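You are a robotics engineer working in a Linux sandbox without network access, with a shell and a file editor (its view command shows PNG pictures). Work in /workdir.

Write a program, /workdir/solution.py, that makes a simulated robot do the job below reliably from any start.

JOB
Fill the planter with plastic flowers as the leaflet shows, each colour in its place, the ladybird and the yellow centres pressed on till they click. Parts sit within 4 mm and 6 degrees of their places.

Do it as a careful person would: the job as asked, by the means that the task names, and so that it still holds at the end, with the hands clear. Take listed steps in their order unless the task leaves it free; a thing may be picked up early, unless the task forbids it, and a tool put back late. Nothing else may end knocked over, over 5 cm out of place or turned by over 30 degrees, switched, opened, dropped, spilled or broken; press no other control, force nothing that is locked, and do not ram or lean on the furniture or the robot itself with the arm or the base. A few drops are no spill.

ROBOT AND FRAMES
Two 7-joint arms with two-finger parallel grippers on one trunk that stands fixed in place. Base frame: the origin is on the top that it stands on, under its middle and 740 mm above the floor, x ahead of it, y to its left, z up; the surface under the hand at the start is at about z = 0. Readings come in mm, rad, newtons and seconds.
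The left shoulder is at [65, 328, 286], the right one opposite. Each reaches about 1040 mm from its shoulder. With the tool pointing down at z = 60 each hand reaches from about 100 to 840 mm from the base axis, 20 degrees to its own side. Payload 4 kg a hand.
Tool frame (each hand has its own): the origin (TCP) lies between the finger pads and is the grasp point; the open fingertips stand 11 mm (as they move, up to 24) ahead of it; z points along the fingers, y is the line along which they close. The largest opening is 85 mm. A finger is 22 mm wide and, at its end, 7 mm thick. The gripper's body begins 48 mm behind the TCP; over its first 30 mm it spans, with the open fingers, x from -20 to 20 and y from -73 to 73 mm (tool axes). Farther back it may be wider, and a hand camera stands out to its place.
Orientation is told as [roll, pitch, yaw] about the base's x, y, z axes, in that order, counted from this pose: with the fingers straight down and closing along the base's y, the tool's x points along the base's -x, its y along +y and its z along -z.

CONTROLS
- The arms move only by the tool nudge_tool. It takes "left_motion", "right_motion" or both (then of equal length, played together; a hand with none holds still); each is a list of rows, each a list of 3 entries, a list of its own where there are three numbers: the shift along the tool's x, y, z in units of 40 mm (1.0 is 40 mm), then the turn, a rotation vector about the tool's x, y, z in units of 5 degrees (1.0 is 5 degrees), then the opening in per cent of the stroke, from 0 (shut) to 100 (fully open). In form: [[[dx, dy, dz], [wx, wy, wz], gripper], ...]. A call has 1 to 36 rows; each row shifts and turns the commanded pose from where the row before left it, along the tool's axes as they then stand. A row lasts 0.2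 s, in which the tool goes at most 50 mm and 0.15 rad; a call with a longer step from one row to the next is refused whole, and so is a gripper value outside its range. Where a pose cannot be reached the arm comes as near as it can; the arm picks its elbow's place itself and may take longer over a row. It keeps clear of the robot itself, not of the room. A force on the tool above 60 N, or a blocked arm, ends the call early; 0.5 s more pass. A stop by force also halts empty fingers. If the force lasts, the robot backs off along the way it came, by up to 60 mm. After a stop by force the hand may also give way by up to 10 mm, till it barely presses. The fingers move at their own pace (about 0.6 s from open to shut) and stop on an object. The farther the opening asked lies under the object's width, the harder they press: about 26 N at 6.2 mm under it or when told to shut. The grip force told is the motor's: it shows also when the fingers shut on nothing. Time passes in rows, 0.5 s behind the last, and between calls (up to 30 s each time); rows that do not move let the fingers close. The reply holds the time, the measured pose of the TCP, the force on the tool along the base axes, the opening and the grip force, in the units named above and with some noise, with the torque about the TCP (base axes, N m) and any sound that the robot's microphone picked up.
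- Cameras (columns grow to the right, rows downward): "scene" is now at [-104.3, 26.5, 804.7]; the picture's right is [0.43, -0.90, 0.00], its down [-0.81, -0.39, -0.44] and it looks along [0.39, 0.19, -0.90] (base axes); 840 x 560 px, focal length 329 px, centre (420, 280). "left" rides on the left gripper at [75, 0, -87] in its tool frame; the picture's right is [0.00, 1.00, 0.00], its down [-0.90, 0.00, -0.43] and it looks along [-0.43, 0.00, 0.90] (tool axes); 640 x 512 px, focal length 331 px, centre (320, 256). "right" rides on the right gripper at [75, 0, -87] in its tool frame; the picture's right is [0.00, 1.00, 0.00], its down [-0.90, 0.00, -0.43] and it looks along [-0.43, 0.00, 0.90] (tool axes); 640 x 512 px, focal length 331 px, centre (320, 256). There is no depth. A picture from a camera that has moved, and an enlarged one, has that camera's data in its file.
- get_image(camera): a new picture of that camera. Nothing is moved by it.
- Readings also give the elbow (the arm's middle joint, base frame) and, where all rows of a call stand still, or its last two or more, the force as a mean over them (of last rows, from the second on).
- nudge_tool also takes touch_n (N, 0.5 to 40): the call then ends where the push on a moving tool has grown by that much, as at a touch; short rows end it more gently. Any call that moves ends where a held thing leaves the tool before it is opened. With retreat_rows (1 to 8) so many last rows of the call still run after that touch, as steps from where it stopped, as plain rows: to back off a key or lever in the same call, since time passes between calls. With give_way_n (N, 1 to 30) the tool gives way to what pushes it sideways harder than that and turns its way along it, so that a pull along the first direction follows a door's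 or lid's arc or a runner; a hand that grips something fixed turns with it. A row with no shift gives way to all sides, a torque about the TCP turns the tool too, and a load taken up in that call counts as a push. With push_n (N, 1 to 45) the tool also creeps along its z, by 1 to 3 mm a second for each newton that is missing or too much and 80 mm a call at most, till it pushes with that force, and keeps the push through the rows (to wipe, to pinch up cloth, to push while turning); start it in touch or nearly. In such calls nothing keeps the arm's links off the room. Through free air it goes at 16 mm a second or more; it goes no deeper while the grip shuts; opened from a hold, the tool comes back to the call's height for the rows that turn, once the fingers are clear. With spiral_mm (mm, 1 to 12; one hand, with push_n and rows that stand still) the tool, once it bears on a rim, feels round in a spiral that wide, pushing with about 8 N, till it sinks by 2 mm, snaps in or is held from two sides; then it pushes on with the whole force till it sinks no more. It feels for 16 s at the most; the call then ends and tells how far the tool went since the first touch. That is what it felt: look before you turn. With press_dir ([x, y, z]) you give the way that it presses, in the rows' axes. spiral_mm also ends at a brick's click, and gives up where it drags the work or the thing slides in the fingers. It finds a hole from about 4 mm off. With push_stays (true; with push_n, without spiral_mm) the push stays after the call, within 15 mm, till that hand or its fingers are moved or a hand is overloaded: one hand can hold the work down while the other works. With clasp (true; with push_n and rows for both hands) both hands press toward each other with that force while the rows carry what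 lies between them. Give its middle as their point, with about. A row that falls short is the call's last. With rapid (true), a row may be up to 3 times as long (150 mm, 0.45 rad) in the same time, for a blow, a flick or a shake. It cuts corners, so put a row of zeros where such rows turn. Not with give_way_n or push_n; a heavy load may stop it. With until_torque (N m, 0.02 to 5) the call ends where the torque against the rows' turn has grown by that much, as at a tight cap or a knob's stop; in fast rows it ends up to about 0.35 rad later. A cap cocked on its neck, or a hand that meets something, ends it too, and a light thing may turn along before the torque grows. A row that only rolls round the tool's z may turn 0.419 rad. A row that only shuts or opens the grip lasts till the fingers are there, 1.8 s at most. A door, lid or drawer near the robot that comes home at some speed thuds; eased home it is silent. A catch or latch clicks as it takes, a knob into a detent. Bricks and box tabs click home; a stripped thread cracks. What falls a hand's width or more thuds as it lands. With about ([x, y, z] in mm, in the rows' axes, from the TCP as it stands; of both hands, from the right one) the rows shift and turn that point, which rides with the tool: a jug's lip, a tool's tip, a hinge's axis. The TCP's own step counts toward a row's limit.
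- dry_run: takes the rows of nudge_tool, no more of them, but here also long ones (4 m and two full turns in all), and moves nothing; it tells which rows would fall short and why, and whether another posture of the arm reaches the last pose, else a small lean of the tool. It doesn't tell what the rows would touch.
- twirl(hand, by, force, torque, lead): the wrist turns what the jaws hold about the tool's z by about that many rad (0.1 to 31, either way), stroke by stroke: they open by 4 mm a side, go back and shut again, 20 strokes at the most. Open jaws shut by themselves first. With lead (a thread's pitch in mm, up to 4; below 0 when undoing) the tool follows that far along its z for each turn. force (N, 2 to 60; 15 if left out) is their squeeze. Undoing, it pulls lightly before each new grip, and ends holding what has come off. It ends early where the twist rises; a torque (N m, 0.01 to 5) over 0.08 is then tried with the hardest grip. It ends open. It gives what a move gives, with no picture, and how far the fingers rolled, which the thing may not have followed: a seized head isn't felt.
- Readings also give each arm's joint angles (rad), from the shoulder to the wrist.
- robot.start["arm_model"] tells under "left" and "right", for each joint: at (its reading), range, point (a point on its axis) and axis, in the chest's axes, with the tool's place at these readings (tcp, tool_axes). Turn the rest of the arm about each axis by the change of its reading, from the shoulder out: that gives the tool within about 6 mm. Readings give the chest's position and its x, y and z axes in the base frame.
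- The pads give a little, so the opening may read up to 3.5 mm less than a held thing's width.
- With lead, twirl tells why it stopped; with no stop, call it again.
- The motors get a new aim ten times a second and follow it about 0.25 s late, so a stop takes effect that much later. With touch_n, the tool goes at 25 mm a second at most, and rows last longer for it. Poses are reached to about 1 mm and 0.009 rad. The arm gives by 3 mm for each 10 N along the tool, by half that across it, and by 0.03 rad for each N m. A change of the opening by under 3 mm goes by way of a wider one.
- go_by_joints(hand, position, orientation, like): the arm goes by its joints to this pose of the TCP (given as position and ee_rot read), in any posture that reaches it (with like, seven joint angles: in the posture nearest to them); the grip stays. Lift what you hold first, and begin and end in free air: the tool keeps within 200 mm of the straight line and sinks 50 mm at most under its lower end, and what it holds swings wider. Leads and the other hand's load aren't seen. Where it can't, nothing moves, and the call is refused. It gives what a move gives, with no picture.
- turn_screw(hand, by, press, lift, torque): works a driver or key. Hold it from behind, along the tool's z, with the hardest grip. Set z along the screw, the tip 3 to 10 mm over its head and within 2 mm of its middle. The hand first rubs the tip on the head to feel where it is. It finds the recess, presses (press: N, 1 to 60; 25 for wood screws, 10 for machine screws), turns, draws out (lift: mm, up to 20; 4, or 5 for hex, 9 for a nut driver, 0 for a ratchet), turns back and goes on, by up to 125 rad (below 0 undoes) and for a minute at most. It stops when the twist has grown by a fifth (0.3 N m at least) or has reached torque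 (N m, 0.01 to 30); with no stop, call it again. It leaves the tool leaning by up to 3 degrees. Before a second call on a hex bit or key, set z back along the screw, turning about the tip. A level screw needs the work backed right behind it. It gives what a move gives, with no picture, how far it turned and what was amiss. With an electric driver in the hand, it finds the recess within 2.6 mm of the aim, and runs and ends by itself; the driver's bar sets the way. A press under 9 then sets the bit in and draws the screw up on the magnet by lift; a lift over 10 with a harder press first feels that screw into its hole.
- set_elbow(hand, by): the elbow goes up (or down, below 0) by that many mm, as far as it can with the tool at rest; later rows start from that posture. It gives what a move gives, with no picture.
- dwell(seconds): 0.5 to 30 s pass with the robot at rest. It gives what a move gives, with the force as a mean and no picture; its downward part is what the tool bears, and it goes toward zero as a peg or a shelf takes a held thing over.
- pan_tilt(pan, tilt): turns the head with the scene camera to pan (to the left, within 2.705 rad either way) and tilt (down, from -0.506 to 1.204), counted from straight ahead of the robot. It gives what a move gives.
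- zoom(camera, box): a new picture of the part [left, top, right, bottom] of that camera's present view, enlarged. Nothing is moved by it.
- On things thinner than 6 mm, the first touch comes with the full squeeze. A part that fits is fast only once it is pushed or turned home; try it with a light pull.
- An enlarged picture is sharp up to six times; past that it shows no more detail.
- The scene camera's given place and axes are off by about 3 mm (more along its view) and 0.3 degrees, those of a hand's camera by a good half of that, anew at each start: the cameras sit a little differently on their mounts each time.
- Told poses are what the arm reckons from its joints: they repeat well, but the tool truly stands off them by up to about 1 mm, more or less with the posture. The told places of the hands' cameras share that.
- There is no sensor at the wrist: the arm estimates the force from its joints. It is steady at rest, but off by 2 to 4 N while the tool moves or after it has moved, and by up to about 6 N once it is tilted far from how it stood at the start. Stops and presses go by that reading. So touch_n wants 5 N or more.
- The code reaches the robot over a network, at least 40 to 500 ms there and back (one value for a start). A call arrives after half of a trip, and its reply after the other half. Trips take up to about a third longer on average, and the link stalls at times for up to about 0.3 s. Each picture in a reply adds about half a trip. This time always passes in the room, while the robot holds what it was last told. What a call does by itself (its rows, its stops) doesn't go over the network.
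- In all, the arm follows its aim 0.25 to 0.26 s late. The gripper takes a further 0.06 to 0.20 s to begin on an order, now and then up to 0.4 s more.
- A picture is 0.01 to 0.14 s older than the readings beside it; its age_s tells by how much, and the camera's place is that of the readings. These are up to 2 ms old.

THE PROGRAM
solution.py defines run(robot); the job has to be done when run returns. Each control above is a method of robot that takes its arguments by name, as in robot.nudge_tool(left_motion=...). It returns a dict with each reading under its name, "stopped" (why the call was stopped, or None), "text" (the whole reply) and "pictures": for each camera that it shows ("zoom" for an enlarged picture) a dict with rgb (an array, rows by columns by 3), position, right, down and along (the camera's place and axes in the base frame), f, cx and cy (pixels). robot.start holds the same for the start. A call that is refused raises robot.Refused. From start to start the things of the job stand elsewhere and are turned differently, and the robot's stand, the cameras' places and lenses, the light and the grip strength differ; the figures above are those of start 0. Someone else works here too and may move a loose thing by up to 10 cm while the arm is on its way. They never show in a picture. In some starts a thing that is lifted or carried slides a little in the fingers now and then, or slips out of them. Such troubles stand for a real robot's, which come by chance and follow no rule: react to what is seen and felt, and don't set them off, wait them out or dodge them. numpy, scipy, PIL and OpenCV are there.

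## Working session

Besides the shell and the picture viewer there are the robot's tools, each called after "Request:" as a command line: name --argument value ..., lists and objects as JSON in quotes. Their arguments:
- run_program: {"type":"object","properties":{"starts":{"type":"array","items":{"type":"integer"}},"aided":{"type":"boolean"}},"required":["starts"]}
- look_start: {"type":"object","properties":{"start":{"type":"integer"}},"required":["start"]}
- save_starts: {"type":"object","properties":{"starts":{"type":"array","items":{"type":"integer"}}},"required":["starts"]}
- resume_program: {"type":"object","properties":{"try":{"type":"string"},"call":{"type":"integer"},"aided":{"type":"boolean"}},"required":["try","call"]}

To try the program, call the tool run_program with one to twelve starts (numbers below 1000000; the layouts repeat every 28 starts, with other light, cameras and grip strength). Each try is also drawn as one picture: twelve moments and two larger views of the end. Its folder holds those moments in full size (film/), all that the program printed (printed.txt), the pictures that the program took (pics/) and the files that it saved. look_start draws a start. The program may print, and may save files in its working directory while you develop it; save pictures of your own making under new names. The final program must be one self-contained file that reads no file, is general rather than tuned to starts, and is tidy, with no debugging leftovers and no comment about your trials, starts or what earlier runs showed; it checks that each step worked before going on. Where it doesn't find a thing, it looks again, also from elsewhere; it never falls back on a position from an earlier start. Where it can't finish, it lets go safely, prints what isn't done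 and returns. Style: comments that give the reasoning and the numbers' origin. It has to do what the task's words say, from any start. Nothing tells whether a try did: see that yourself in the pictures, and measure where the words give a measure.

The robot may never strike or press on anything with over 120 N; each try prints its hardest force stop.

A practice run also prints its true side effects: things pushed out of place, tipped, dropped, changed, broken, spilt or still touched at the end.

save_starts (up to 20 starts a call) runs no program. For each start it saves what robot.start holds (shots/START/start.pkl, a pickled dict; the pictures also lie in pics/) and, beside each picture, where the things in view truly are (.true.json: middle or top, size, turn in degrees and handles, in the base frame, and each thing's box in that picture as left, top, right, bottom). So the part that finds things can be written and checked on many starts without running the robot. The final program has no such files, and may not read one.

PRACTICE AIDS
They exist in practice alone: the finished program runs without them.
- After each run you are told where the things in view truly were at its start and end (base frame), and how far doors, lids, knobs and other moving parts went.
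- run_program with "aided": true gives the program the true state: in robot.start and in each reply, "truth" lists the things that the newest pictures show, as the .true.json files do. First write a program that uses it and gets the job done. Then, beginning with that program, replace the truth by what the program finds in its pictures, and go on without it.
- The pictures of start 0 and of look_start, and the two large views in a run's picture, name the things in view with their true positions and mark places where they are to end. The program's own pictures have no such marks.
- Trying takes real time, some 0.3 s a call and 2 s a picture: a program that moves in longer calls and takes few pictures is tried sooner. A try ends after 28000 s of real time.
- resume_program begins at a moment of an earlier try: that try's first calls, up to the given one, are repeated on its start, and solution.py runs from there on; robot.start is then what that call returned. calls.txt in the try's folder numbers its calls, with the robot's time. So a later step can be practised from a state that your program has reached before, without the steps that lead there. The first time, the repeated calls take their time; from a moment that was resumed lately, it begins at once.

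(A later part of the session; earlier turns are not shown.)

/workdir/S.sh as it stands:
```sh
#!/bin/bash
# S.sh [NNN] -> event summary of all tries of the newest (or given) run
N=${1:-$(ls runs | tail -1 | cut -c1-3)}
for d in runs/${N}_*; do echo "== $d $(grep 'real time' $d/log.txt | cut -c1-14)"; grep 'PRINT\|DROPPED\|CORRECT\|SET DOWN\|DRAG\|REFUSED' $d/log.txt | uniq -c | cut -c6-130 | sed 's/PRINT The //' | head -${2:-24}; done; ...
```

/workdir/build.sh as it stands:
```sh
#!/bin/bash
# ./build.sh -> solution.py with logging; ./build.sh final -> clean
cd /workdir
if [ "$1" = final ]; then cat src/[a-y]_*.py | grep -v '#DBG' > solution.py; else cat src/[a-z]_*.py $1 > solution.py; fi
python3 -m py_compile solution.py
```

Request:
run_program --starts '[1021,1022,1023,1024,1025,1026,1029,1031,1034,1035,1013,1015]' --aided true

```text
start 1021: the program ran to its end; ended at 1547 s after 955 calls; force stops 0; side effects: none; picture: runs/041_start1021/film.png
truly, at the start (base frame, mm): marbled planter middle [235.0, -68.0, 24.0], turned -14.0 degrees; tall stem middle [548.0, -336.0, 78.0], turned -94.0 degrees; flower head middle [416.0, 165.0, 6.0], turned -155.0 degrees; leaf collar middle [571.0, 404.0, 7.0], turned 118.0 degrees; short stem middle [542.0, -427.0, 58.0], turned -94.0 degrees; flower head middle [205.0, 138.0, 6.0], turned -156.0 degrees; tall stem middle [545.0, -382.0, 78.0], turned -94.0 degrees; flower head middle [189.0, 370.0, 6.0], turned -91.0 degrees; leaf collar middle [531.0, 254.0, 7.0], turned -150.0 degrees; short stem middle [551.0, -290.0, 58.0], turned -94.0 degrees; flower head middle [411.0, 338.0, 6.0], turned -122.0 degrees; tall stem middle [539.0, -473.0, 78.0], turned -94.0 degrees; flower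 head middle [285.0, 122.0, 6.0], turned 74.0 degrees; leaf collar middle [80.0, 164.0, 7.0], turned -29.0 degrees; flower centre middle [339.0, 44.0, 7.0], turned 169.0 degrees; flower centre middle [224.0, -401.0, 7.0], turned 124.0 degrees
truly, at the end (base frame, mm): marbled planter middle [235.0, -69.0, 24.0], turned -14.0 degrees; tall stem middle [121.0, -31.0, 84.0], turned -154.0 degrees; flower head middle [119.0, -32.0, 143.0], turned -159.0 degrees; leaf collar middle [354.0, -88.0, 77.0], turned -14.0 degrees; short stem middle [296.0, -74.0, 64.0], turned -77.0 degrees; flower head middle [178.0, -46.0, 103.0], turned -158.0 degrees; tall stem middle [237.0, -60.0, 84.0], turned -31.0 degrees; flower head middle [240.0, -60.0, 143.0], turned -14.0 degrees; leaf collar middle [238.0, -60.0, 77.0], turned -13.0 degrees; short stem middle [179.0, -45.0, 64.0], turned 58.0 degrees; flower head middle [294.0, -75.0, 103.0], turned -157.0 degrees; tall stem middle [354.0, -88.0, 84.0], turned -33.0 degrees; flower head middle [355.0, -86.0, 143.0], turned 58.0 degrees; leaf collar middle [121.0, -31.0, 77.0], turned -14.0 degrees; flower centre middle [179.0, -45.0, 116.0], turned 170.0 degrees; flower centre middle [121.0, -31.0, 156.0], turned 110.0 degrees
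The planter is finished.

start 1022: the program ran to its end; ended at 1231 s after 790 calls; force stops 0; side effects: none; picture: runs/041_start1022/film.png
truly, at the start (base frame, mm): marbled planter middle [230.0, 184.0, 24.0], turned 174.0 degrees; tall stem middle [393.0, -222.0, 78.0], turned -118.0 degrees; flower head middle [410.0, 462.0, 6.0], turned -142.0 degrees; leaf collar middle [314.0, -21.0, 7.0], turned -44.0 degrees; short stem middle [350.0, -304.0, 58.0], turned -118.0 degrees; flower head middle [269.0, 281.0, 6.0], turned -178.0 degrees; tall stem middle [372.0, -263.0, 78.0], turned -118.0 degrees; flower head middle [505.0, 306.0, 6.0], turned 54.0 degrees; leaf collar middle [429.0, 14.0, 7.0], turned -29.0 degrees; short stem middle [415.0, -182.0, 58.0], turned -118.0 degrees; flower head middle [319.0, 385.0, 6.0], turned 176.0 degrees; tall stem middle [328.0, -344.0, 78.0], turned -118.0 degrees; flower head middle [236.0, 67.0, 6.0], turned -50.0 degrees; leaf collar middle [164.0, 330.0, 7.0], turned -141.0 degrees; flower centre middle [398.0, -44.0, 7.0], turned -140.0 degrees; flower centre middle [171.0, 105.0, 7.0], turned -169.0 degrees
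truly, at the end (base frame, mm): marbled planter middle [230.0, 184.0, 24.0], turned 174.0 degrees; tall stem middle [348.0, 162.0, 84.0], turned -92.0 degrees; flower head middle [350.0, 164.0, 143.0], turned 30.0 degrees; leaf collar middle [229.0, 174.0, 77.0], turned -6.0 degrees; short stem middle [169.0, 180.0, 64.0], turned -94.0 degrees; flower head middle [290.0, 170.0, 103.0], turned 31.0 degrees; tall stem middle [229.0, 174.0, 84.0], turned -64.0 degrees; flower head middle [231.0, 175.0, 143.0], turned 30.0 degrees; leaf collar middle [110.0, 186.0, 77.0], turned 174.0 degrees; short stem middle [289.0, 168.0, 64.0], turned 87.0 degrees; flower head middle [168.0, 182.0, 103.0], turned 101.0 degrees; tall stem middle [109.0, 186.0, 84.0], turned -70.0 degrees; flower head middle [109.0, 184.0, 143.0], turned -113.0 degrees; leaf collar middle [348.0, 162.0, 77.0], turned 173.0 degrees; flower centre middle [229.0, 174.0, 156.0], turned -116.0 degrees; flower centre middle [289.0, 168.0, 116.0], turned -55.0 degrees
The planter is finished.

start 1023: the program ran to its end; ended at 1315 s after 835 calls; force stops 0; side effects: none; picture: runs/041_start1023/film.png
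truly, at the start (base frame, mm): marbled planter middle [207.0, -7.0, 24.0], turned 102.0 degrees; tall stem middle [554.0, -294.0, 78.0], turned -108.0 degrees; flower head middle [408.0, 248.0, 6.0], turned -1.0 degrees; leaf collar middle [432.0, -49.0, 7.0], turned 59.0 degrees; short stem middle [526.0, -381.0, 58.0], turned -108.0 degrees; flower head middle [438.0, 388.0, 6.0], turned -90.0 degrees; tall stem middle [540.0, -337.0, 78.0], turned -108.0 degrees; flower head middle [314.0, 281.0, 6.0], turned -176.0 degrees; leaf collar middle [312.0, -15.0, 7.0], turned -104.0 degrees; short stem middle [568.0, -250.0, 58.0], turned -108.0 degrees; flower head middle [176.0, 290.0, 6.0], turned 124.0 degrees; tall stem middle [511.0, -425.0, 78.0], turned -108.0 degrees; flower head middle [362.0, 144.0, 6.0], turned -175.0 degrees; leaf collar middle [338.0, 422.0, 7.0], turned 17.0 degrees; flower centre middle [327.0, -225.0, 7.0], turned -39.0 degrees; flower centre middle [359.0, -79.0, 7.0], turned 166.0 degrees
truly, at the end (base frame, mm): marbled planter middle [207.0, -6.0, 24.0], turned 102.0 degrees; tall stem middle [222.0, -126.0, 84.0], turned -141.0 degrees; flower head middle [220.0, -126.0, 143.0], turned 173.0 degrees; leaf collar middle [197.0, -8.0, 77.0], turned -78.0 degrees; short stem middle [185.0, 50.0, 64.0], turned -156.0 degrees; flower head middle [207.0, -67.0, 103.0], turned 174.0 degrees; tall stem middle [197.0, -8.0, 84.0], turned -51.0 degrees; flower head middle [196.0, -6.0, 143.0], turned 102.0 degrees; leaf collar middle [221.0, -126.0, 77.0], turned -78.0 degrees; short stem middle [209.0, -68.0, 64.0], turned 24.0 degrees; flower head middle [185.0, 52.0, 103.0], turned 101.0 degrees; tall stem middle [173.0, 109.0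, 84.0], turned -81.0 degrees; flower head middle [171.0, 109.0, 143.0], turned 174.0 degrees; leaf collar middle [173.0, 109.0, 77.0], turned -78.0 degrees; flower centre middle [185.0, 50.0, 116.0], turned -12.0 degrees; flower centre middle [209.0, -68.0, 116.0], turned -152.0 degrees
The planter is finished.

start 1024: the program ran to its end; ended at 2065 s after 1046 calls; force stops 0; side effects: none; picture: runs/041_start1024/film.png
truly, at the start (base frame, mm): marbled planter middle [316.0, 71.0, 24.0], turned 1.0 degrees; tall stem middle [463.0, -232.0, 78.0], turned -87.0 degrees; flower head middle [366.0, 296.0, 6.0], turned -166.0 degrees; leaf collar middle [415.0, 211.0, 7.0], turned 134.0 degrees; short stem middle [467.0, -323.0, 58.0], turned -87.0 degrees; flower head middle [286.0, 265.0, 6.0], turned -179.0 degrees; tall stem middle [465.0, -278.0, 78.0], turned -87.0 degrees; flower head middle [354.0, 486.0, 6.0], turned 163.0 degrees; leaf collar middle [305.0, 177.0, 7.0], turned -127.0 degrees; short stem middle [460.0, -186.0, 58.0], turned -87.0 degrees; flower head middle [516.0, 392.0, 6.0], turned -78.0 degrees; tall stem middle [470.0, -369.0, 78.0], turned -87.0 degrees; flower head middle [159.0, 224.0, 6.0], turned -115.0 degrees; leaf collar middle [441.0, 489.0, 7.0], turned 47.0 degrees; flower centre middle [464.0, -46.0, 7.0], turned 89.0 degrees; flower centre middle [306.0, -2.0, 7.0], turned -10.0 degrees
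truly, at the end (base frame, mm): marbled planter middle [315.0, 71.0, 24.0], turned 1.0 degrees; tall stem middle [195.0, 79.0, 84.0], turned -85.0 degrees; flower head middle [196.0, 77.0, 143.0], turned -72.0 degrees; leaf collar middle [315.0, 81.0, 77.0], turned 1.0 degrees; flower head middle [253.0, 78.0, 103.0], turned -143.0 degrees; tall stem middle [315.0, 81.0, 84.0], turned -43.0 degrees; flower head middle [313.0, 82.0, 143.0], turned 145.0 degrees; leaf collar middle [195.0, 79.0, 77.0], turned -179.0 degrees; short stem middle [255.0, 79.0, 64.0], turned -71.0 degrees; flower head middle [377.0, 80.0, 103.0], turned -71.0 degrees; tall stem middle [435.0, 83.0, 84.0], turned -62.0 degrees; flower head middle [436.0, 81.0, 143.0], turned -72.0 degrees; leaf collar middle [435.0, 83.0, 77.0], turned -178.0 degrees; flower centre middle [315.0, 81.0, 156.0], turned 105.0 degrees; flower centre middle [255.0, 79.0, 116.0], turned 126.0 degrees; flower centre middle [375.0, 82.0, 116.0], turned -107.0 degrees
The planter is finished.

start 1025: the program ran to its end; ended at 1468 s after 901 calls; force stops 0; side effects: none; picture: runs/041_start1025/film.png
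truly, at the start (base frame, mm): marbled planter middle [183.0, 549.0, 24.0], turned -154.0 degrees; tall stem middle [486.0, 266.0, 78.0], turned -85.0 degrees; flower head middle [642.0, 823.0, 6.0], turned -35.0 degrees; leaf collar middle [295.0, 371.0, 7.0], turned -113.0 degrees; short stem middle [494.0, 174.0, 58.0], turned -85.0 degrees; flower head middle [494.0, 532.0, 6.0], turned 154.0 degrees; tall stem middle [490.0, 220.0, 78.0], turned -85.0 degrees; flower head middle [190.0, 720.0, 6.0], turned 66.0 degrees; leaf collar middle [425.0, 685.0, 7.0], turned -159.0 degrees; short stem middle [482.0, 312.0, 58.0], turned -85.0 degrees; flower head middle [419.0, 839.0, 6.0], turned -133.0 degrees; tall stem middle [498.0, 129.0, 78.0], turned -85.0 degrees; flower head middle [317.0, 869.0, 6.0], turned 78.0 degrees; leaf collar middle [104.0, 766.0, 7.0], turned -54.0 degrees; flower centre middle [174.0, 342.0, 7.0], turned 155.0 degrees; flower centre middle [161.0, 412.0, 7.0], turned 3.0 degrees
truly, at the end (base frame, mm): marbled planter middle [183.0, 549.0, 24.0], turned -154.0 degrees; tall stem middle [296.0, 594.0, 84.0], turned 90.0 degrees; flower head middle [296.0, 591.0, 143.0], turned -82.0 degrees; leaf collar middle [295.0, 593.0, 77.0], turned -154.0 degrees; short stem middle [134.0, 514.0, 64.0], turned -58.0 degrees; flower head middle [243.0, 567.0, 103.0], turned -10.0 degrees; tall stem middle [188.0, 540.0, 84.0], turned -21.0 degrees; flower head middle [189.0, 542.0, 143.0], turned 62.0 degrees; leaf collar middle [80.0, 487.0, 77.0], turned 26.0 degrees; short stem middle [241.0, 567.0, 64.0], turned 74.0 degrees; flower head middle [132.0, 512.0, 103.0], turned -155.0 degrees; tall stem middle [80.0, 488.0, 84.0],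 turned 16.0 degrees; flower head middle [79.0, 489.0, 143.0], turned 134.0 degrees; leaf collar middle [188.0, 540.0, 77.0], turned 26.0 degrees; flower centre middle [134.0, 514.0, 116.0], turned -45.0 degrees; flower centre middle [241.0, 567.0, 116.0], turned 104.0 degrees
The planter is finished.

start 1026: the program ran to its end; ended at 1587 s after 817 calls; force stops 0; side effects: none; picture: runs/041_start1026/film.png
truly, at the start (base frame, mm): marbled planter middle [241.0, -46.0, 24.0], turned -77.0 degrees; tall stem middle [449.0, -303.0, 78.0], turned -91.0 degrees; flower head middle [465.0, -151.0, 6.0], turned 130.0 degrees; leaf collar middle [408.0, -37.0, 7.0], turned -86.0 degrees; short stem middle [447.0, -395.0, 58.0], turned -91.0 degrees; flower head middle [302.0, 200.0, 6.0], turned -8.0 degrees; tall stem middle [448.0, -349.0, 78.0], turned -91.0 degrees; flower head middle [148.0, 167.0, 6.0], turned 41.0 degrees; leaf collar middle [457.0, 297.0, 7.0], turned 144.0 degrees; short stem middle [449.0, -257.0, 58.0], turned -91.0 degrees; flower head middle [344.0, 274.0, 6.0], turned 24.0 degrees; tall stem middle [447.0, -441.0, 78.0], turned -91.0 degrees; flower head middle [561.0, 320.0, 6.0], turned 43.0 degrees; leaf collar middle [366.0, 401.0, 7.0], turned -144.0 degrees; flower centre middle [544.0, -254.0, 7.0], turned 27.0 degrees; flower centre middle [330.0, -404.0, 7.0], turned 49.0 degrees
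truly, at the end (base frame, mm): marbled planter middle [241.0, -46.0, 24.0], turned -77.0 degrees; tall stem middle [224.0, 74.0, 84.0], turned 12.0 degrees; flower head middle [223.0, 73.0, 143.0], turned -150.0 degrees; leaf collar middle [224.0, 74.0, 77.0], turned -77.0 degrees; short stem middle [264.0, -102.0, 64.0], turned 12.0 degrees; flower head middle [235.0, 17.0, 103.0], turned 139.0 degrees; tall stem middle [250.0, -43.0, 84.0], turned -18.0 degrees; flower head middle [251.0, -46.0, 143.0], turned -77.0 degrees; leaf collar middle [250.0, -43.0, 77.0], turned -77.0 degrees; short stem middle [237.0, 15.0, 64.0], turned 27.0 degrees; flower head middle [262.0, -100.0, 103.0], turned 138.0 degrees; tall stem middle [277.0, -160.0, 84.0], turned -34.0 degrees; flower head middle [279.0, -160.0, 143.0], turned -6.0 degrees; leaf collar middle [277.0, -160.0, 77.0], turned -77.0 degrees; flower centre middle [224.0, 74.0, 156.0], turned 55.0 degrees; flower centre middle [250.0, -43.0, 156.0], turned 137.0 degrees
The planter is finished.

start 1029: the program ran to its end; ended at 1519 s after 855 calls; force stops 0; side effects: none; picture: runs/041_start1029/film.png
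truly, at the start (base frame, mm): marbled planter middle [345.0, 46.0, 24.0], turned 178.0 degrees; tall stem middle [520.0, -240.0, 78.0], turned -96.0 degrees; flower head middle [402.0, 362.0, 6.0], turned 84.0 degrees; leaf collar middle [283.0, 431.0, 7.0], turned 115.0 degrees; short stem middle [511.0, -332.0, 58.0], turned -96.0 degrees; flower head middle [368.0, 260.0, 6.0], turned 57.0 degrees; tall stem middle [515.0, -286.0, 78.0], turned -96.0 degrees; flower head middle [390.0, 515.0, 6.0], turned -76.0 degrees; leaf collar middle [371.0, 170.0, 7.0], turned -90.0 degrees; short stem middle [525.0, -195.0, 58.0], turned -96.0 degrees; flower head middle [422.0, 437.0, 6.0], turned -153.0 degrees; tall stem middle [506.0, -378.0, 78.0], turned -96.0 degrees; flower head middle [462.0, 255.0, 6.0], turned -26.0 degrees; leaf collar middle [181.0, 155.0, 7.0], turned 58.0 degrees; flower centre middle [141.0, 1.0, 7.0], turned 68.0 degrees; flower centre middle [328.0, -78.0, 7.0], turned 92.0 degrees
truly, at the end (base frame, mm): marbled planter middle [345.0, 47.0, 24.0], turned 178.0 degrees; tall stem middle [465.0, 33.0, 84.0], turned -67.0 degrees; flower head middle [466.0, 32.0, 143.0], turned -38.0 degrees; leaf collar middle [225.0, 40.0, 77.0], turned -2.0 degrees; short stem middle [284.0, 38.0, 64.0], turned -82.0 degrees; flower head middle [406.0, 36.0, 103.0], turned 34.0 degrees; tall stem middle [345.0, 37.0, 84.0], turned -69.0 degrees; flower head middle [344.0, 35.0, 143.0], turned -110.0 degrees; leaf collar middle [465.0, 33.0, 77.0], turned 178.0 degrees; short stem middle [404.0, 35.0, 64.0], turned -113.0 degrees; flower head middle [284.0, 40.0, 103.0], turned 106.0 degrees; tall stem middle [225.0, 40.0, 84.0], turned -12.0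 degrees; flower head middle [227.0, 39.0, 143.0], turned -38.0 degrees; leaf collar middle [344.0, 36.0, 77.0], turned -1.0 degrees; flower centre middle [284.0, 38.0, 116.0], turned 156.0 degrees; flower centre middle [404.0, 35.0, 116.0], turned 47.0 degrees
The planter is finished.

start 1031: the program ran to its end; ended at 1468 s after 931 calls; force stops 0; side effects: none; picture: runs/041_start1031/film.png
truly, at the start (base frame, mm): marbled planter middle [256.0, 240.0, 24.0], turned -96.0 degrees; tall stem middle [450.0, -59.0, 78.0], turned -90.0 degrees; flower head middle [539.0, 570.0, 6.0], turned 88.0 degrees; leaf collar middle [277.0, 441.0, 7.0], turned 145.0 degrees; short stem middle [450.0, -151.0, 58.0], turned -90.0 degrees; tall stem middle [450.0, -105.0, 78.0], turned -90.0 degrees; leaf collar middle [407.0, 135.0, 7.0], turned 34.0 degrees; short stem middle [450.0, -13.0, 58.0], turned -90.0 degrees; flower head middle [457.0, 642.0, 6.0], turned 60.0 degrees; tall stem middle [450.0, -197.0, 78.0], turned -90.0 degrees; flower head middle [408.0, 348.0, 6.0], turned 86.0 degrees; leaf collar middle [394.0, 204.0, 7.0], turned -153.0 degrees; flower centre middle [293.0, -64.0, 7.0], turned 134.0 degrees; flower centre middle [376.0, 6.0, 7.0], turned -7.0 degrees; flower centre middle [210.0, -43.0, 7.0], turned 107.0 degrees; flower centre middle [370.0, 51.0, 7.0], turned -110.0 degrees
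truly, at the end (base frame, mm): marbled planter middle [256.0, 240.0, 24.0], turned -96.0 degrees; tall stem middle [279.0, 358.0, 84.0], turned -6.0 degrees; flower head middle [277.0, 357.0, 143.0], turned -168.0 degrees; leaf collar middle [253.0, 119.0, 77.0], turned -95.0 degrees; short stem middle [260.0, 179.0, 64.0], turned -21.0 degrees; flower head middle [271.0, 300.0, 103.0], turned 120.0 degrees; tall stem middle [266.0, 239.0, 84.0], turned -36.0 degrees; flower head middle [266.0, 237.0, 143.0], turned -96.0 degrees; leaf collar middle [267.0, 239.0, 77.0], turned 84.0 degrees; short stem middle [272.0, 298.0, 64.0], turned -21.0 degrees; flower head middle [260.0, 176.0, 103.0], turned -97.0 degrees; tall stem middle [253.0, 119.0, 84.0], turned -96.0 degrees; flower head middle [254.0, 121.0, 143.0], turned 48.0 degrees; leaf collar middle [279.0, 358.0, 77.0], turned 84.0 degrees; flower centre middle [253.0, 119.0, 156.0], turned 131.0 degrees; flower centre middle [279.0, 358.0, 156.0], turned 31.0 degrees
The planter is finished.

start 1034: the program ran to its end; ended at 1216 s after 784 calls; force stops 0; side effects: none; picture: runs/041_start1034/film.png
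truly, at the start (base frame, mm): marbled planter middle [315.0, 75.0, 24.0], turned -171.0 degrees; tall stem middle [497.0, -252.0, 78.0], turned -85.0 degrees; flower head middle [153.0, 249.0, 6.0], turned -53.0 degrees; leaf collar middle [492.0, 278.0, 7.0], turned -85.0 degrees; short stem middle [504.0, -344.0, 58.0], turned -85.0 degrees; flower head middle [242.0, 326.0, 6.0], turned 129.0 degrees; tall stem middle [500.0, -298.0, 78.0], turned -85.0 degrees; flower head middle [485.0, 473.0, 6.0], turned -33.0 degrees; leaf collar middle [492.0, 375.0, 7.0], turned 112.0 degrees; short stem middle [493.0, -206.0, 58.0], turned -85.0 degrees; flower head middle [326.0, 436.0, 6.0], turned 12.0 degrees; tall stem middle [508.0, -390.0, 78.0], turned -85.0 degrees; flower head middle [450.0, 198.0, 6.0], turned -19.0 degrees; leaf collar middle [320.0, 188.0, 7.0], turned 100.0 degrees; flower centre middle [248.0, -183.0, 7.0], turned 155.0 degrees; flower centre middle [404.0, -77.0, 7.0], turned 104.0 degrees
truly, at the end (base frame, mm): marbled planter middle [315.0, 75.0, 24.0], turned -171.0 degrees; tall stem middle [435.0, 83.0, 84.0], turned -90.0 degrees; flower head middle [437.0, 85.0, 143.0], turned 44.0 degrees; leaf collar middle [317.0, 65.0, 77.0], turned 9.0 degrees; short stem middle [257.0, 57.0, 64.0], turned -79.0 degrees; flower head middle [374.0, 74.0, 103.0], turned -170.0 degrees; tall stem middle [317.0, 65.0, 84.0], turned -32.0 degrees; flower head middle [317.0, 63.0, 143.0], turned -100.0 degrees; leaf collar middle [198.0, 47.0, 77.0], turned -172.0 degrees; short stem middle [376.0, 75.0, 64.0], turned -89.0 degrees; flower head middle [259.0, 56.0, 103.0], turned -28.0 degrees; tall stem middle [198.0, 47.0, 84.0], turned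 -63.0 degrees; flower head middle [200.0, 47.0, 143.0], turned -27.0 degrees; leaf collar middle [435.0, 83.0, 77.0], turned -171.0 degrees; flower centre middle [435.0, 83.0, 156.0], turned 164.0 degrees; flower centre middle [376.0, 75.0, 116.0], turned 52.0 degrees
The planter is finished.

start 1035: the program ran to its end; ended at 1367 s after 830 calls; force stops 0; side effects: none; picture: runs/041_start1035/film.png
truly, at the start (base frame, mm): marbled planter middle [203.0, 93.0, 24.0], turned -1.0 degrees; tall stem middle [443.0, -92.0, 78.0], turned -88.0 degrees; flower head middle [167.0, 257.0, 6.0], turned -119.0 degrees; leaf collar middle [183.0, 336.0, 7.0], turned 142.0 degrees; short stem middle [447.0, -184.0, 58.0], turned -88.0 degrees; flower head middle [541.0, 515.0, 6.0], turned -92.0 degrees; tall stem middle [445.0, -138.0, 78.0], turned -88.0 degrees; flower head middle [276.0, 600.0, 6.0], turned 153.0 degrees; short stem middle [441.0, -46.0, 58.0], turned -88.0 degrees; flower head middle [252.0, 438.0, 6.0], turned 20.0 degrees; tall stem middle [449.0, -230.0, 78.0], turned -88.0 degrees; flower head middle [448.0, 30.0, 6.0], turned -57.0 degrees; leaf collar middle [405.0, 463.0, 7.0], turned 32.0 degrees; flower centre middle [241.0, 195.0, 7.0], turned 67.0 degrees; flower centre middle [113.0, 16.0, 7.0], turned -60.0 degrees; flower centre middle [152.0, -63.0, 7.0], turned 86.0 degrees
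truly, at the end (base frame, mm): marbled planter middle [203.0, 93.0, 24.0], turned -1.0 degrees; tall stem middle [83.0, 104.0, 84.0], turned -88.0 degrees; flower head middle [85.0, 105.0, 143.0], turned -1.0 degrees; leaf collar middle [83.0, 104.0, 77.0], turned 179.0 degrees; short stem middle [263.0, 102.0, 64.0], turned -86.0 degrees; flower head middle [141.0, 102.0, 103.0], turned -147.0 degrees; tall stem middle [203.0, 103.0, 84.0], turned -30.0 degrees; flower head middle [201.0, 104.0, 143.0], turned 143.0 degrees; leaf collar middle [323.0, 101.0, 77.0], turned 180.0 degrees; short stem middle [143.0, 103.0, 64.0], turned -103.0 degrees; flower head middle [265.0, 102.0, 103.0], turned -1.0 degrees; tall stem middle [323.0, 101.0, 84.0], turned -45.0 degrees; flower head middle [324.0, 99.0, 143.0], turned -74.0 degrees; leaf collar middle [203.0, 103.0, 77.0], turned -1.0 degrees; flower centre middle [143.0, 103.0, 116.0], turned 36.0 degrees; flower centre middle [263.0, 102.0, 116.0], turned -46.0 degrees
The planter is finished.

start 1013: the program ran to its end; ended at 1211 s after 867 calls; force stops 0; side effects: none; picture: runs/041_start1013/film.png
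truly, at the start (base frame, mm): marbled planter middle [310.0, -21.0, 24.0], turned -90.0 degrees; tall stem middle [442.0, -237.0, 78.0], turned -106.0 degrees; flower head middle [293.0, 188.0, 6.0], turned -107.0 degrees; leaf collar middle [477.0, 116.0, 7.0], turned -77.0 degrees; short stem middle [418.0, -326.0, 58.0], turned -106.0 degrees; flower head middle [113.0, 147.0, 6.0], turned -18.0 degrees; tall stem middle [430.0, -281.0, 78.0], turned -106.0 degrees; flower head middle [224.0, 72.0, 6.0], turned -110.0 degrees; leaf collar middle [219.0, 352.0, 7.0], turned 81.0 degrees; short stem middle [455.0, -193.0, 58.0], turned -106.0 degrees; flower head middle [441.0, 311.0, 6.0], turned -101.0 degrees; tall stem middle [405.0, -370.0, 78.0], turned -106.0 degrees; flower head middle [441.0, -78.0, 6.0], turned 128.0 degrees; leaf collar middle [402.0, 136.0, 7.0], turned -4.0 degrees; flower centre middle [430.0, 52.0, 7.0], turned 79.0 degrees; flower centre middle [183.0, -73.0, 7.0], turned 180.0 degrees
truly, at the end (base frame, mm): marbled planter middle [310.0, -21.0, 24.0], turned -91.0 degrees; tall stem middle [321.0, 99.0, 84.0], turned -166.0 degrees; flower head middle [320.0, 100.0, 143.0], turned 125.0 degrees; leaf collar middle [321.0, -21.0, 77.0], turned -91.0 degrees; short stem middle [320.0, -81.0, 64.0], turned -153.0 degrees; flower head middle [322.0, 37.0, 103.0], turned -91.0 degrees; tall stem middle [321.0, -21.0, 84.0], turned -62.0 degrees; flower head middle [321.0, -19.0, 143.0], turned 52.0 degrees; leaf collar middle [319.0, -141.0, 77.0], turned 89.0 degrees; short stem middle [321.0, 39.0, 64.0], turned -1.0 degrees; flower head middle [318.0, -82.0, 103.0], turned -163.0 degrees; tall stem middle [319.0, -141.0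, 84.0], turned -46.0 degrees; flower head middle [317.0, -140.0, 143.0], turned 125.0 degrees; leaf collar middle [322.0, 99.0, 77.0], turned 90.0 degrees; flower centre middle [321.0, -21.0, 156.0], turned 48.0 degrees; flower centre middle [321.0, 99.0, 156.0], turned -121.0 degrees
The planter is finished.

start 1015: the program ran to its end; ended at 1591 s after 910 calls; force stops 0; side effects: none; picture: runs/041_start1015/film.png
truly, at the start (base frame, mm): marbled planter middle [246.0, 31.0, 24.0], turned 171.0 degrees; tall stem middle [440.0, -215.0, 78.0], turned -94.0 degrees; flower head middle [221.0, 178.0, 6.0], turned 167.0 degrees; leaf collar middle [333.0, 145.0, 7.0], turned 84.0 degrees; short stem middle [435.0, -306.0, 58.0], turned -94.0 degrees; flower head middle [311.0, -163.0, 6.0], turned 78.0 degrees; tall stem middle [438.0, -261.0, 78.0], turned -94.0 degrees; flower head middle [222.0, 288.0, 6.0], turned -23.0 degrees; leaf collar middle [565.0, 173.0, 7.0], turned 13.0 degrees; short stem middle [443.0, -169.0, 58.0], turned -94.0 degrees; flower head middle [427.0, 349.0, 6.0], turned -1.0 degrees; tall stem middle [432.0, -352.0, 78.0], turned -94.0 degrees; flower head middle [197.0, 384.0, 6.0], turned 46.0 degrees; leaf collar middle [453.0, 199.0, 7.0], turned -169.0 degrees; flower centre middle [273.0, -82.0, 7.0], turned 122.0 degrees; flower centre middle [542.0, -399.0, 7.0], turned 100.0 degrees
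truly, at the end (base frame, mm): marbled planter middle [246.0, 31.0, 24.0], turned 171.0 degrees; tall stem middle [363.0, 2.0, 84.0], turned -119.0 degrees; flower head middle [361.0, 2.0, 143.0], turned 171.0 degrees; leaf collar middle [364.0, 2.0, 77.0], turned -8.0 degrees; short stem middle [186.0, 30.0, 64.0], turned -103.0 degrees; flower head middle [306.0, 12.0, 103.0], turned 27.0 degrees; tall stem middle [245.0, 21.0, 84.0], turned -63.0 degrees; flower head middle [247.0, 20.0, 143.0], turned -46.0 degrees; leaf collar middle [126.0, 40.0, 77.0], turned 171.0 degrees; flower head middle [188.0, 29.0, 103.0], turned -46.0 degrees; flower head middle [124.0, 40.0, 143.0], turned 172.0 degrees; leaf collar middle [244.0, 21.0, 77.0], turned 171.0 degrees; flower centre middle [304.0, 11.0, 116.0], turned -127.0 degrees; flower centre middle [245.0, 21.0, 156.0], turned 165.0 degrees; flower centre middle [186.0, 30.0, 116.0], turned 146.0 degrees; flower centre middle [126.0, 40.0, 156.0], turned 53.0 degrees
The planter is finished.
```

```bash
cd /workdir && ./S.sh 041 12 | cut -c1-90
```

```text
== runs/041_start1013 real time 1330
 1 orange head of flower 4: the left arm did not arrive (stopped (left hand): the held thi
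 1 DROPPED [441.37  45.13 185.75] yaw -22.9 tilt 0.3
 1 pink head of flower 5: the left arm did not arrive (stopped in row 6 (left hand): the h
 1 DROPPED [441.36 -80.91 182.4 ] yaw -15.1 tilt 0.2
 1 planter is finished. [3]
== runs/041_start1015 real time 1472
 1 DRAG left [ 95. -20.] [-55.   0.   0.] False
 1 teal leaf collar of flower 5: the fingers could not get at it. [1]
 1 DRAG right [102.  -5.] [27.5  47.63  0.  ] False
 1 teal leaf collar of flower 5: the fingers could not get at it. [2]
 1 DRAG left [113. -10.] [-53.13 -14.24   0.  ] False
 1 teal leaf collar of flower 5: the fingers could not get at it. [3]
 1 planter is finished. [4]
== runs/041_start1021 real time 1495
 1 green tall stem of flower 3: the right arm did not arrive (stopped (right hand): the he
 1 DROPPED [331.18 -89.34 186.84] yaw 92.6 tilt 0.3
 1 SET DOWN [ 451.88 -155.91    0.01] yaw 60.1 tilt 0.1 [77. 60.]
 1 SWING REFUSED
 1 orange head of flower 4: the left arm did not arrive (stopped (left hand): the held thi
 1 DROPPED [265.44 -52.89 182.46] yaw -12.1 tilt 0.3
 1 SET DOWN [356.  20.   0.] yaw -84.5 tilt 0.0 [ 77. -40.]
 1 planter is finished. [3]
== runs/041_start1022 real time 1273
 1 planter is finished. [1]
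== runs/041_start1023 real time 1347
 1 teal leaf collar of flower 1: it is no longer where it was seen. [1]
 1 planter is finished. [2]
== runs/041_start1024 real time 1649
 1 green tall stem of flower 5: the right arm did not arrive (stopped (right hand): the he
 1 DROPPED [433.94  81.86 181.58] yaw 61.0 tilt 0.2
 1 green tall stem of flower 5: it is not to be seen in its seat. [2]
 1 green tall stem of flower 5: it is not to be seen in its seat. [3]
 1 green tall stem of flower 5: it is not to be seen in its seat. [4]
 1 SET DOWN [450.45  -8.17   6.  ] yaw -60.2 tilt 90.0 [-74. -40.]
 1 SET DOWN [387.91 -44.05   0.01] yaw 120.1 tilt 0.1 [ -8. -30.]
 1 teal leaf collar of flower 1: it is no longer where it was seen. [5]
 1 teal leaf collar of flower 3: the right arm did not arrive (stopped (right hand): the h
 1 DROPPED [415.05 209.46 182.53] yaw -46.1 tilt 0.0
 1 orange head of flower 4: the left arm did not arrive (stopped (left hand): the held thi
 1 DROPPED [364.12 109.73 182.93] yaw 61.6 tilt 0.3
== runs/041_start1025 real time 1401
 1 teal leaf collar of flower 1: it is no longer where it was seen. [1]
 1 teal leaf collar of flower 3: it would not go in. [2]
 1 SET DOWN [259.99 451.98   0.02] yaw -29.8 tilt 0.0 [134.  14.]
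 1 planter is finished. [3]
== runs/041_start1026 real time 1384
 1 planter is finished. [1]
== runs/041_start1029 real time 1408
 1 red ladybird: it is no longer between the pads. [1]
 1 SET DOWN [420.   -75.99   0.02] yaw -44.9 tilt 0.1 [-43.  15.]
 1 red ladybird: its seat cannot be made out. [2]
 1 SET DOWN [420. -76.   0.] yaw -43.9 tilt 0.0 [-12.  -0.]
 1 white head of flower 2: it is no longer where it was seen. [3]
 1 planter is finished. [4]
== runs/041_start1031 real time 1440
 1 DRAG left [ 34. -10.] [-47.63  27.5    0.  ] False
 1 teal leaf collar of flower 5: the fingers could not get at it. [1]
 1 white head of flower 2: it is no longer where it was seen. [2]
 1 red head of flower 1: it is no longer where it was seen. [3]
 1 planter is finished. [4]
== runs/041_start1034 real time 1265
 1 planter is finished. [1]
== runs/041_start1035 real time 1351
 1 planter is finished. [1]
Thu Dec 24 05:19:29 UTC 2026
```

```bash
cd /workdir && ./build.sh final && wc solution.py && awk 'length>100' solution.py | head; python -c "import ast;ast.parse(open('solution.py').read())"; grep -n -i -E "debug|open\(|pickle|truth|imwrite|trial|start [0-9]|run [0-9]|TODO|log\(" solution.py | head -20; python -m pyflakes solution.py 2>&1 | head
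```

```text
  2413  15047 122636 solution.py
344:        warmth = np.log(found[:, 0] / found[:, 2])
353:            logs = np.log((cv2.GaussianBlur(self.rgb, (0, 0), 0.7) + 4) * self.gain)
355:                                     logs.max(axis=2) - math.log(TABLE_RGB[0])])
462:        logs = np.log(sum(sample(view.rgb, lines + k * along) for k in (-1.5, 0, 1.5)) + 24)
530:        trial = pose_of(pose[:3, 3], turn(UP * yaw) @ pose[:3, :3])
531:        points, normals = outline(view, pieces, trial, 1.5 * grain)
535:        points = carry(trial, points[keep])
541:            best, best_score = shifted(trial, shifts[scores.argmax()]), float(scores.max())
1150:        a, b = a - math.log(TABLE_RGB[0] / TABLE_RGB[1]), b - math.log(TABLE_RGB[2] / TABLE_RGB[1])
python3.13: No module named pyflakes
```

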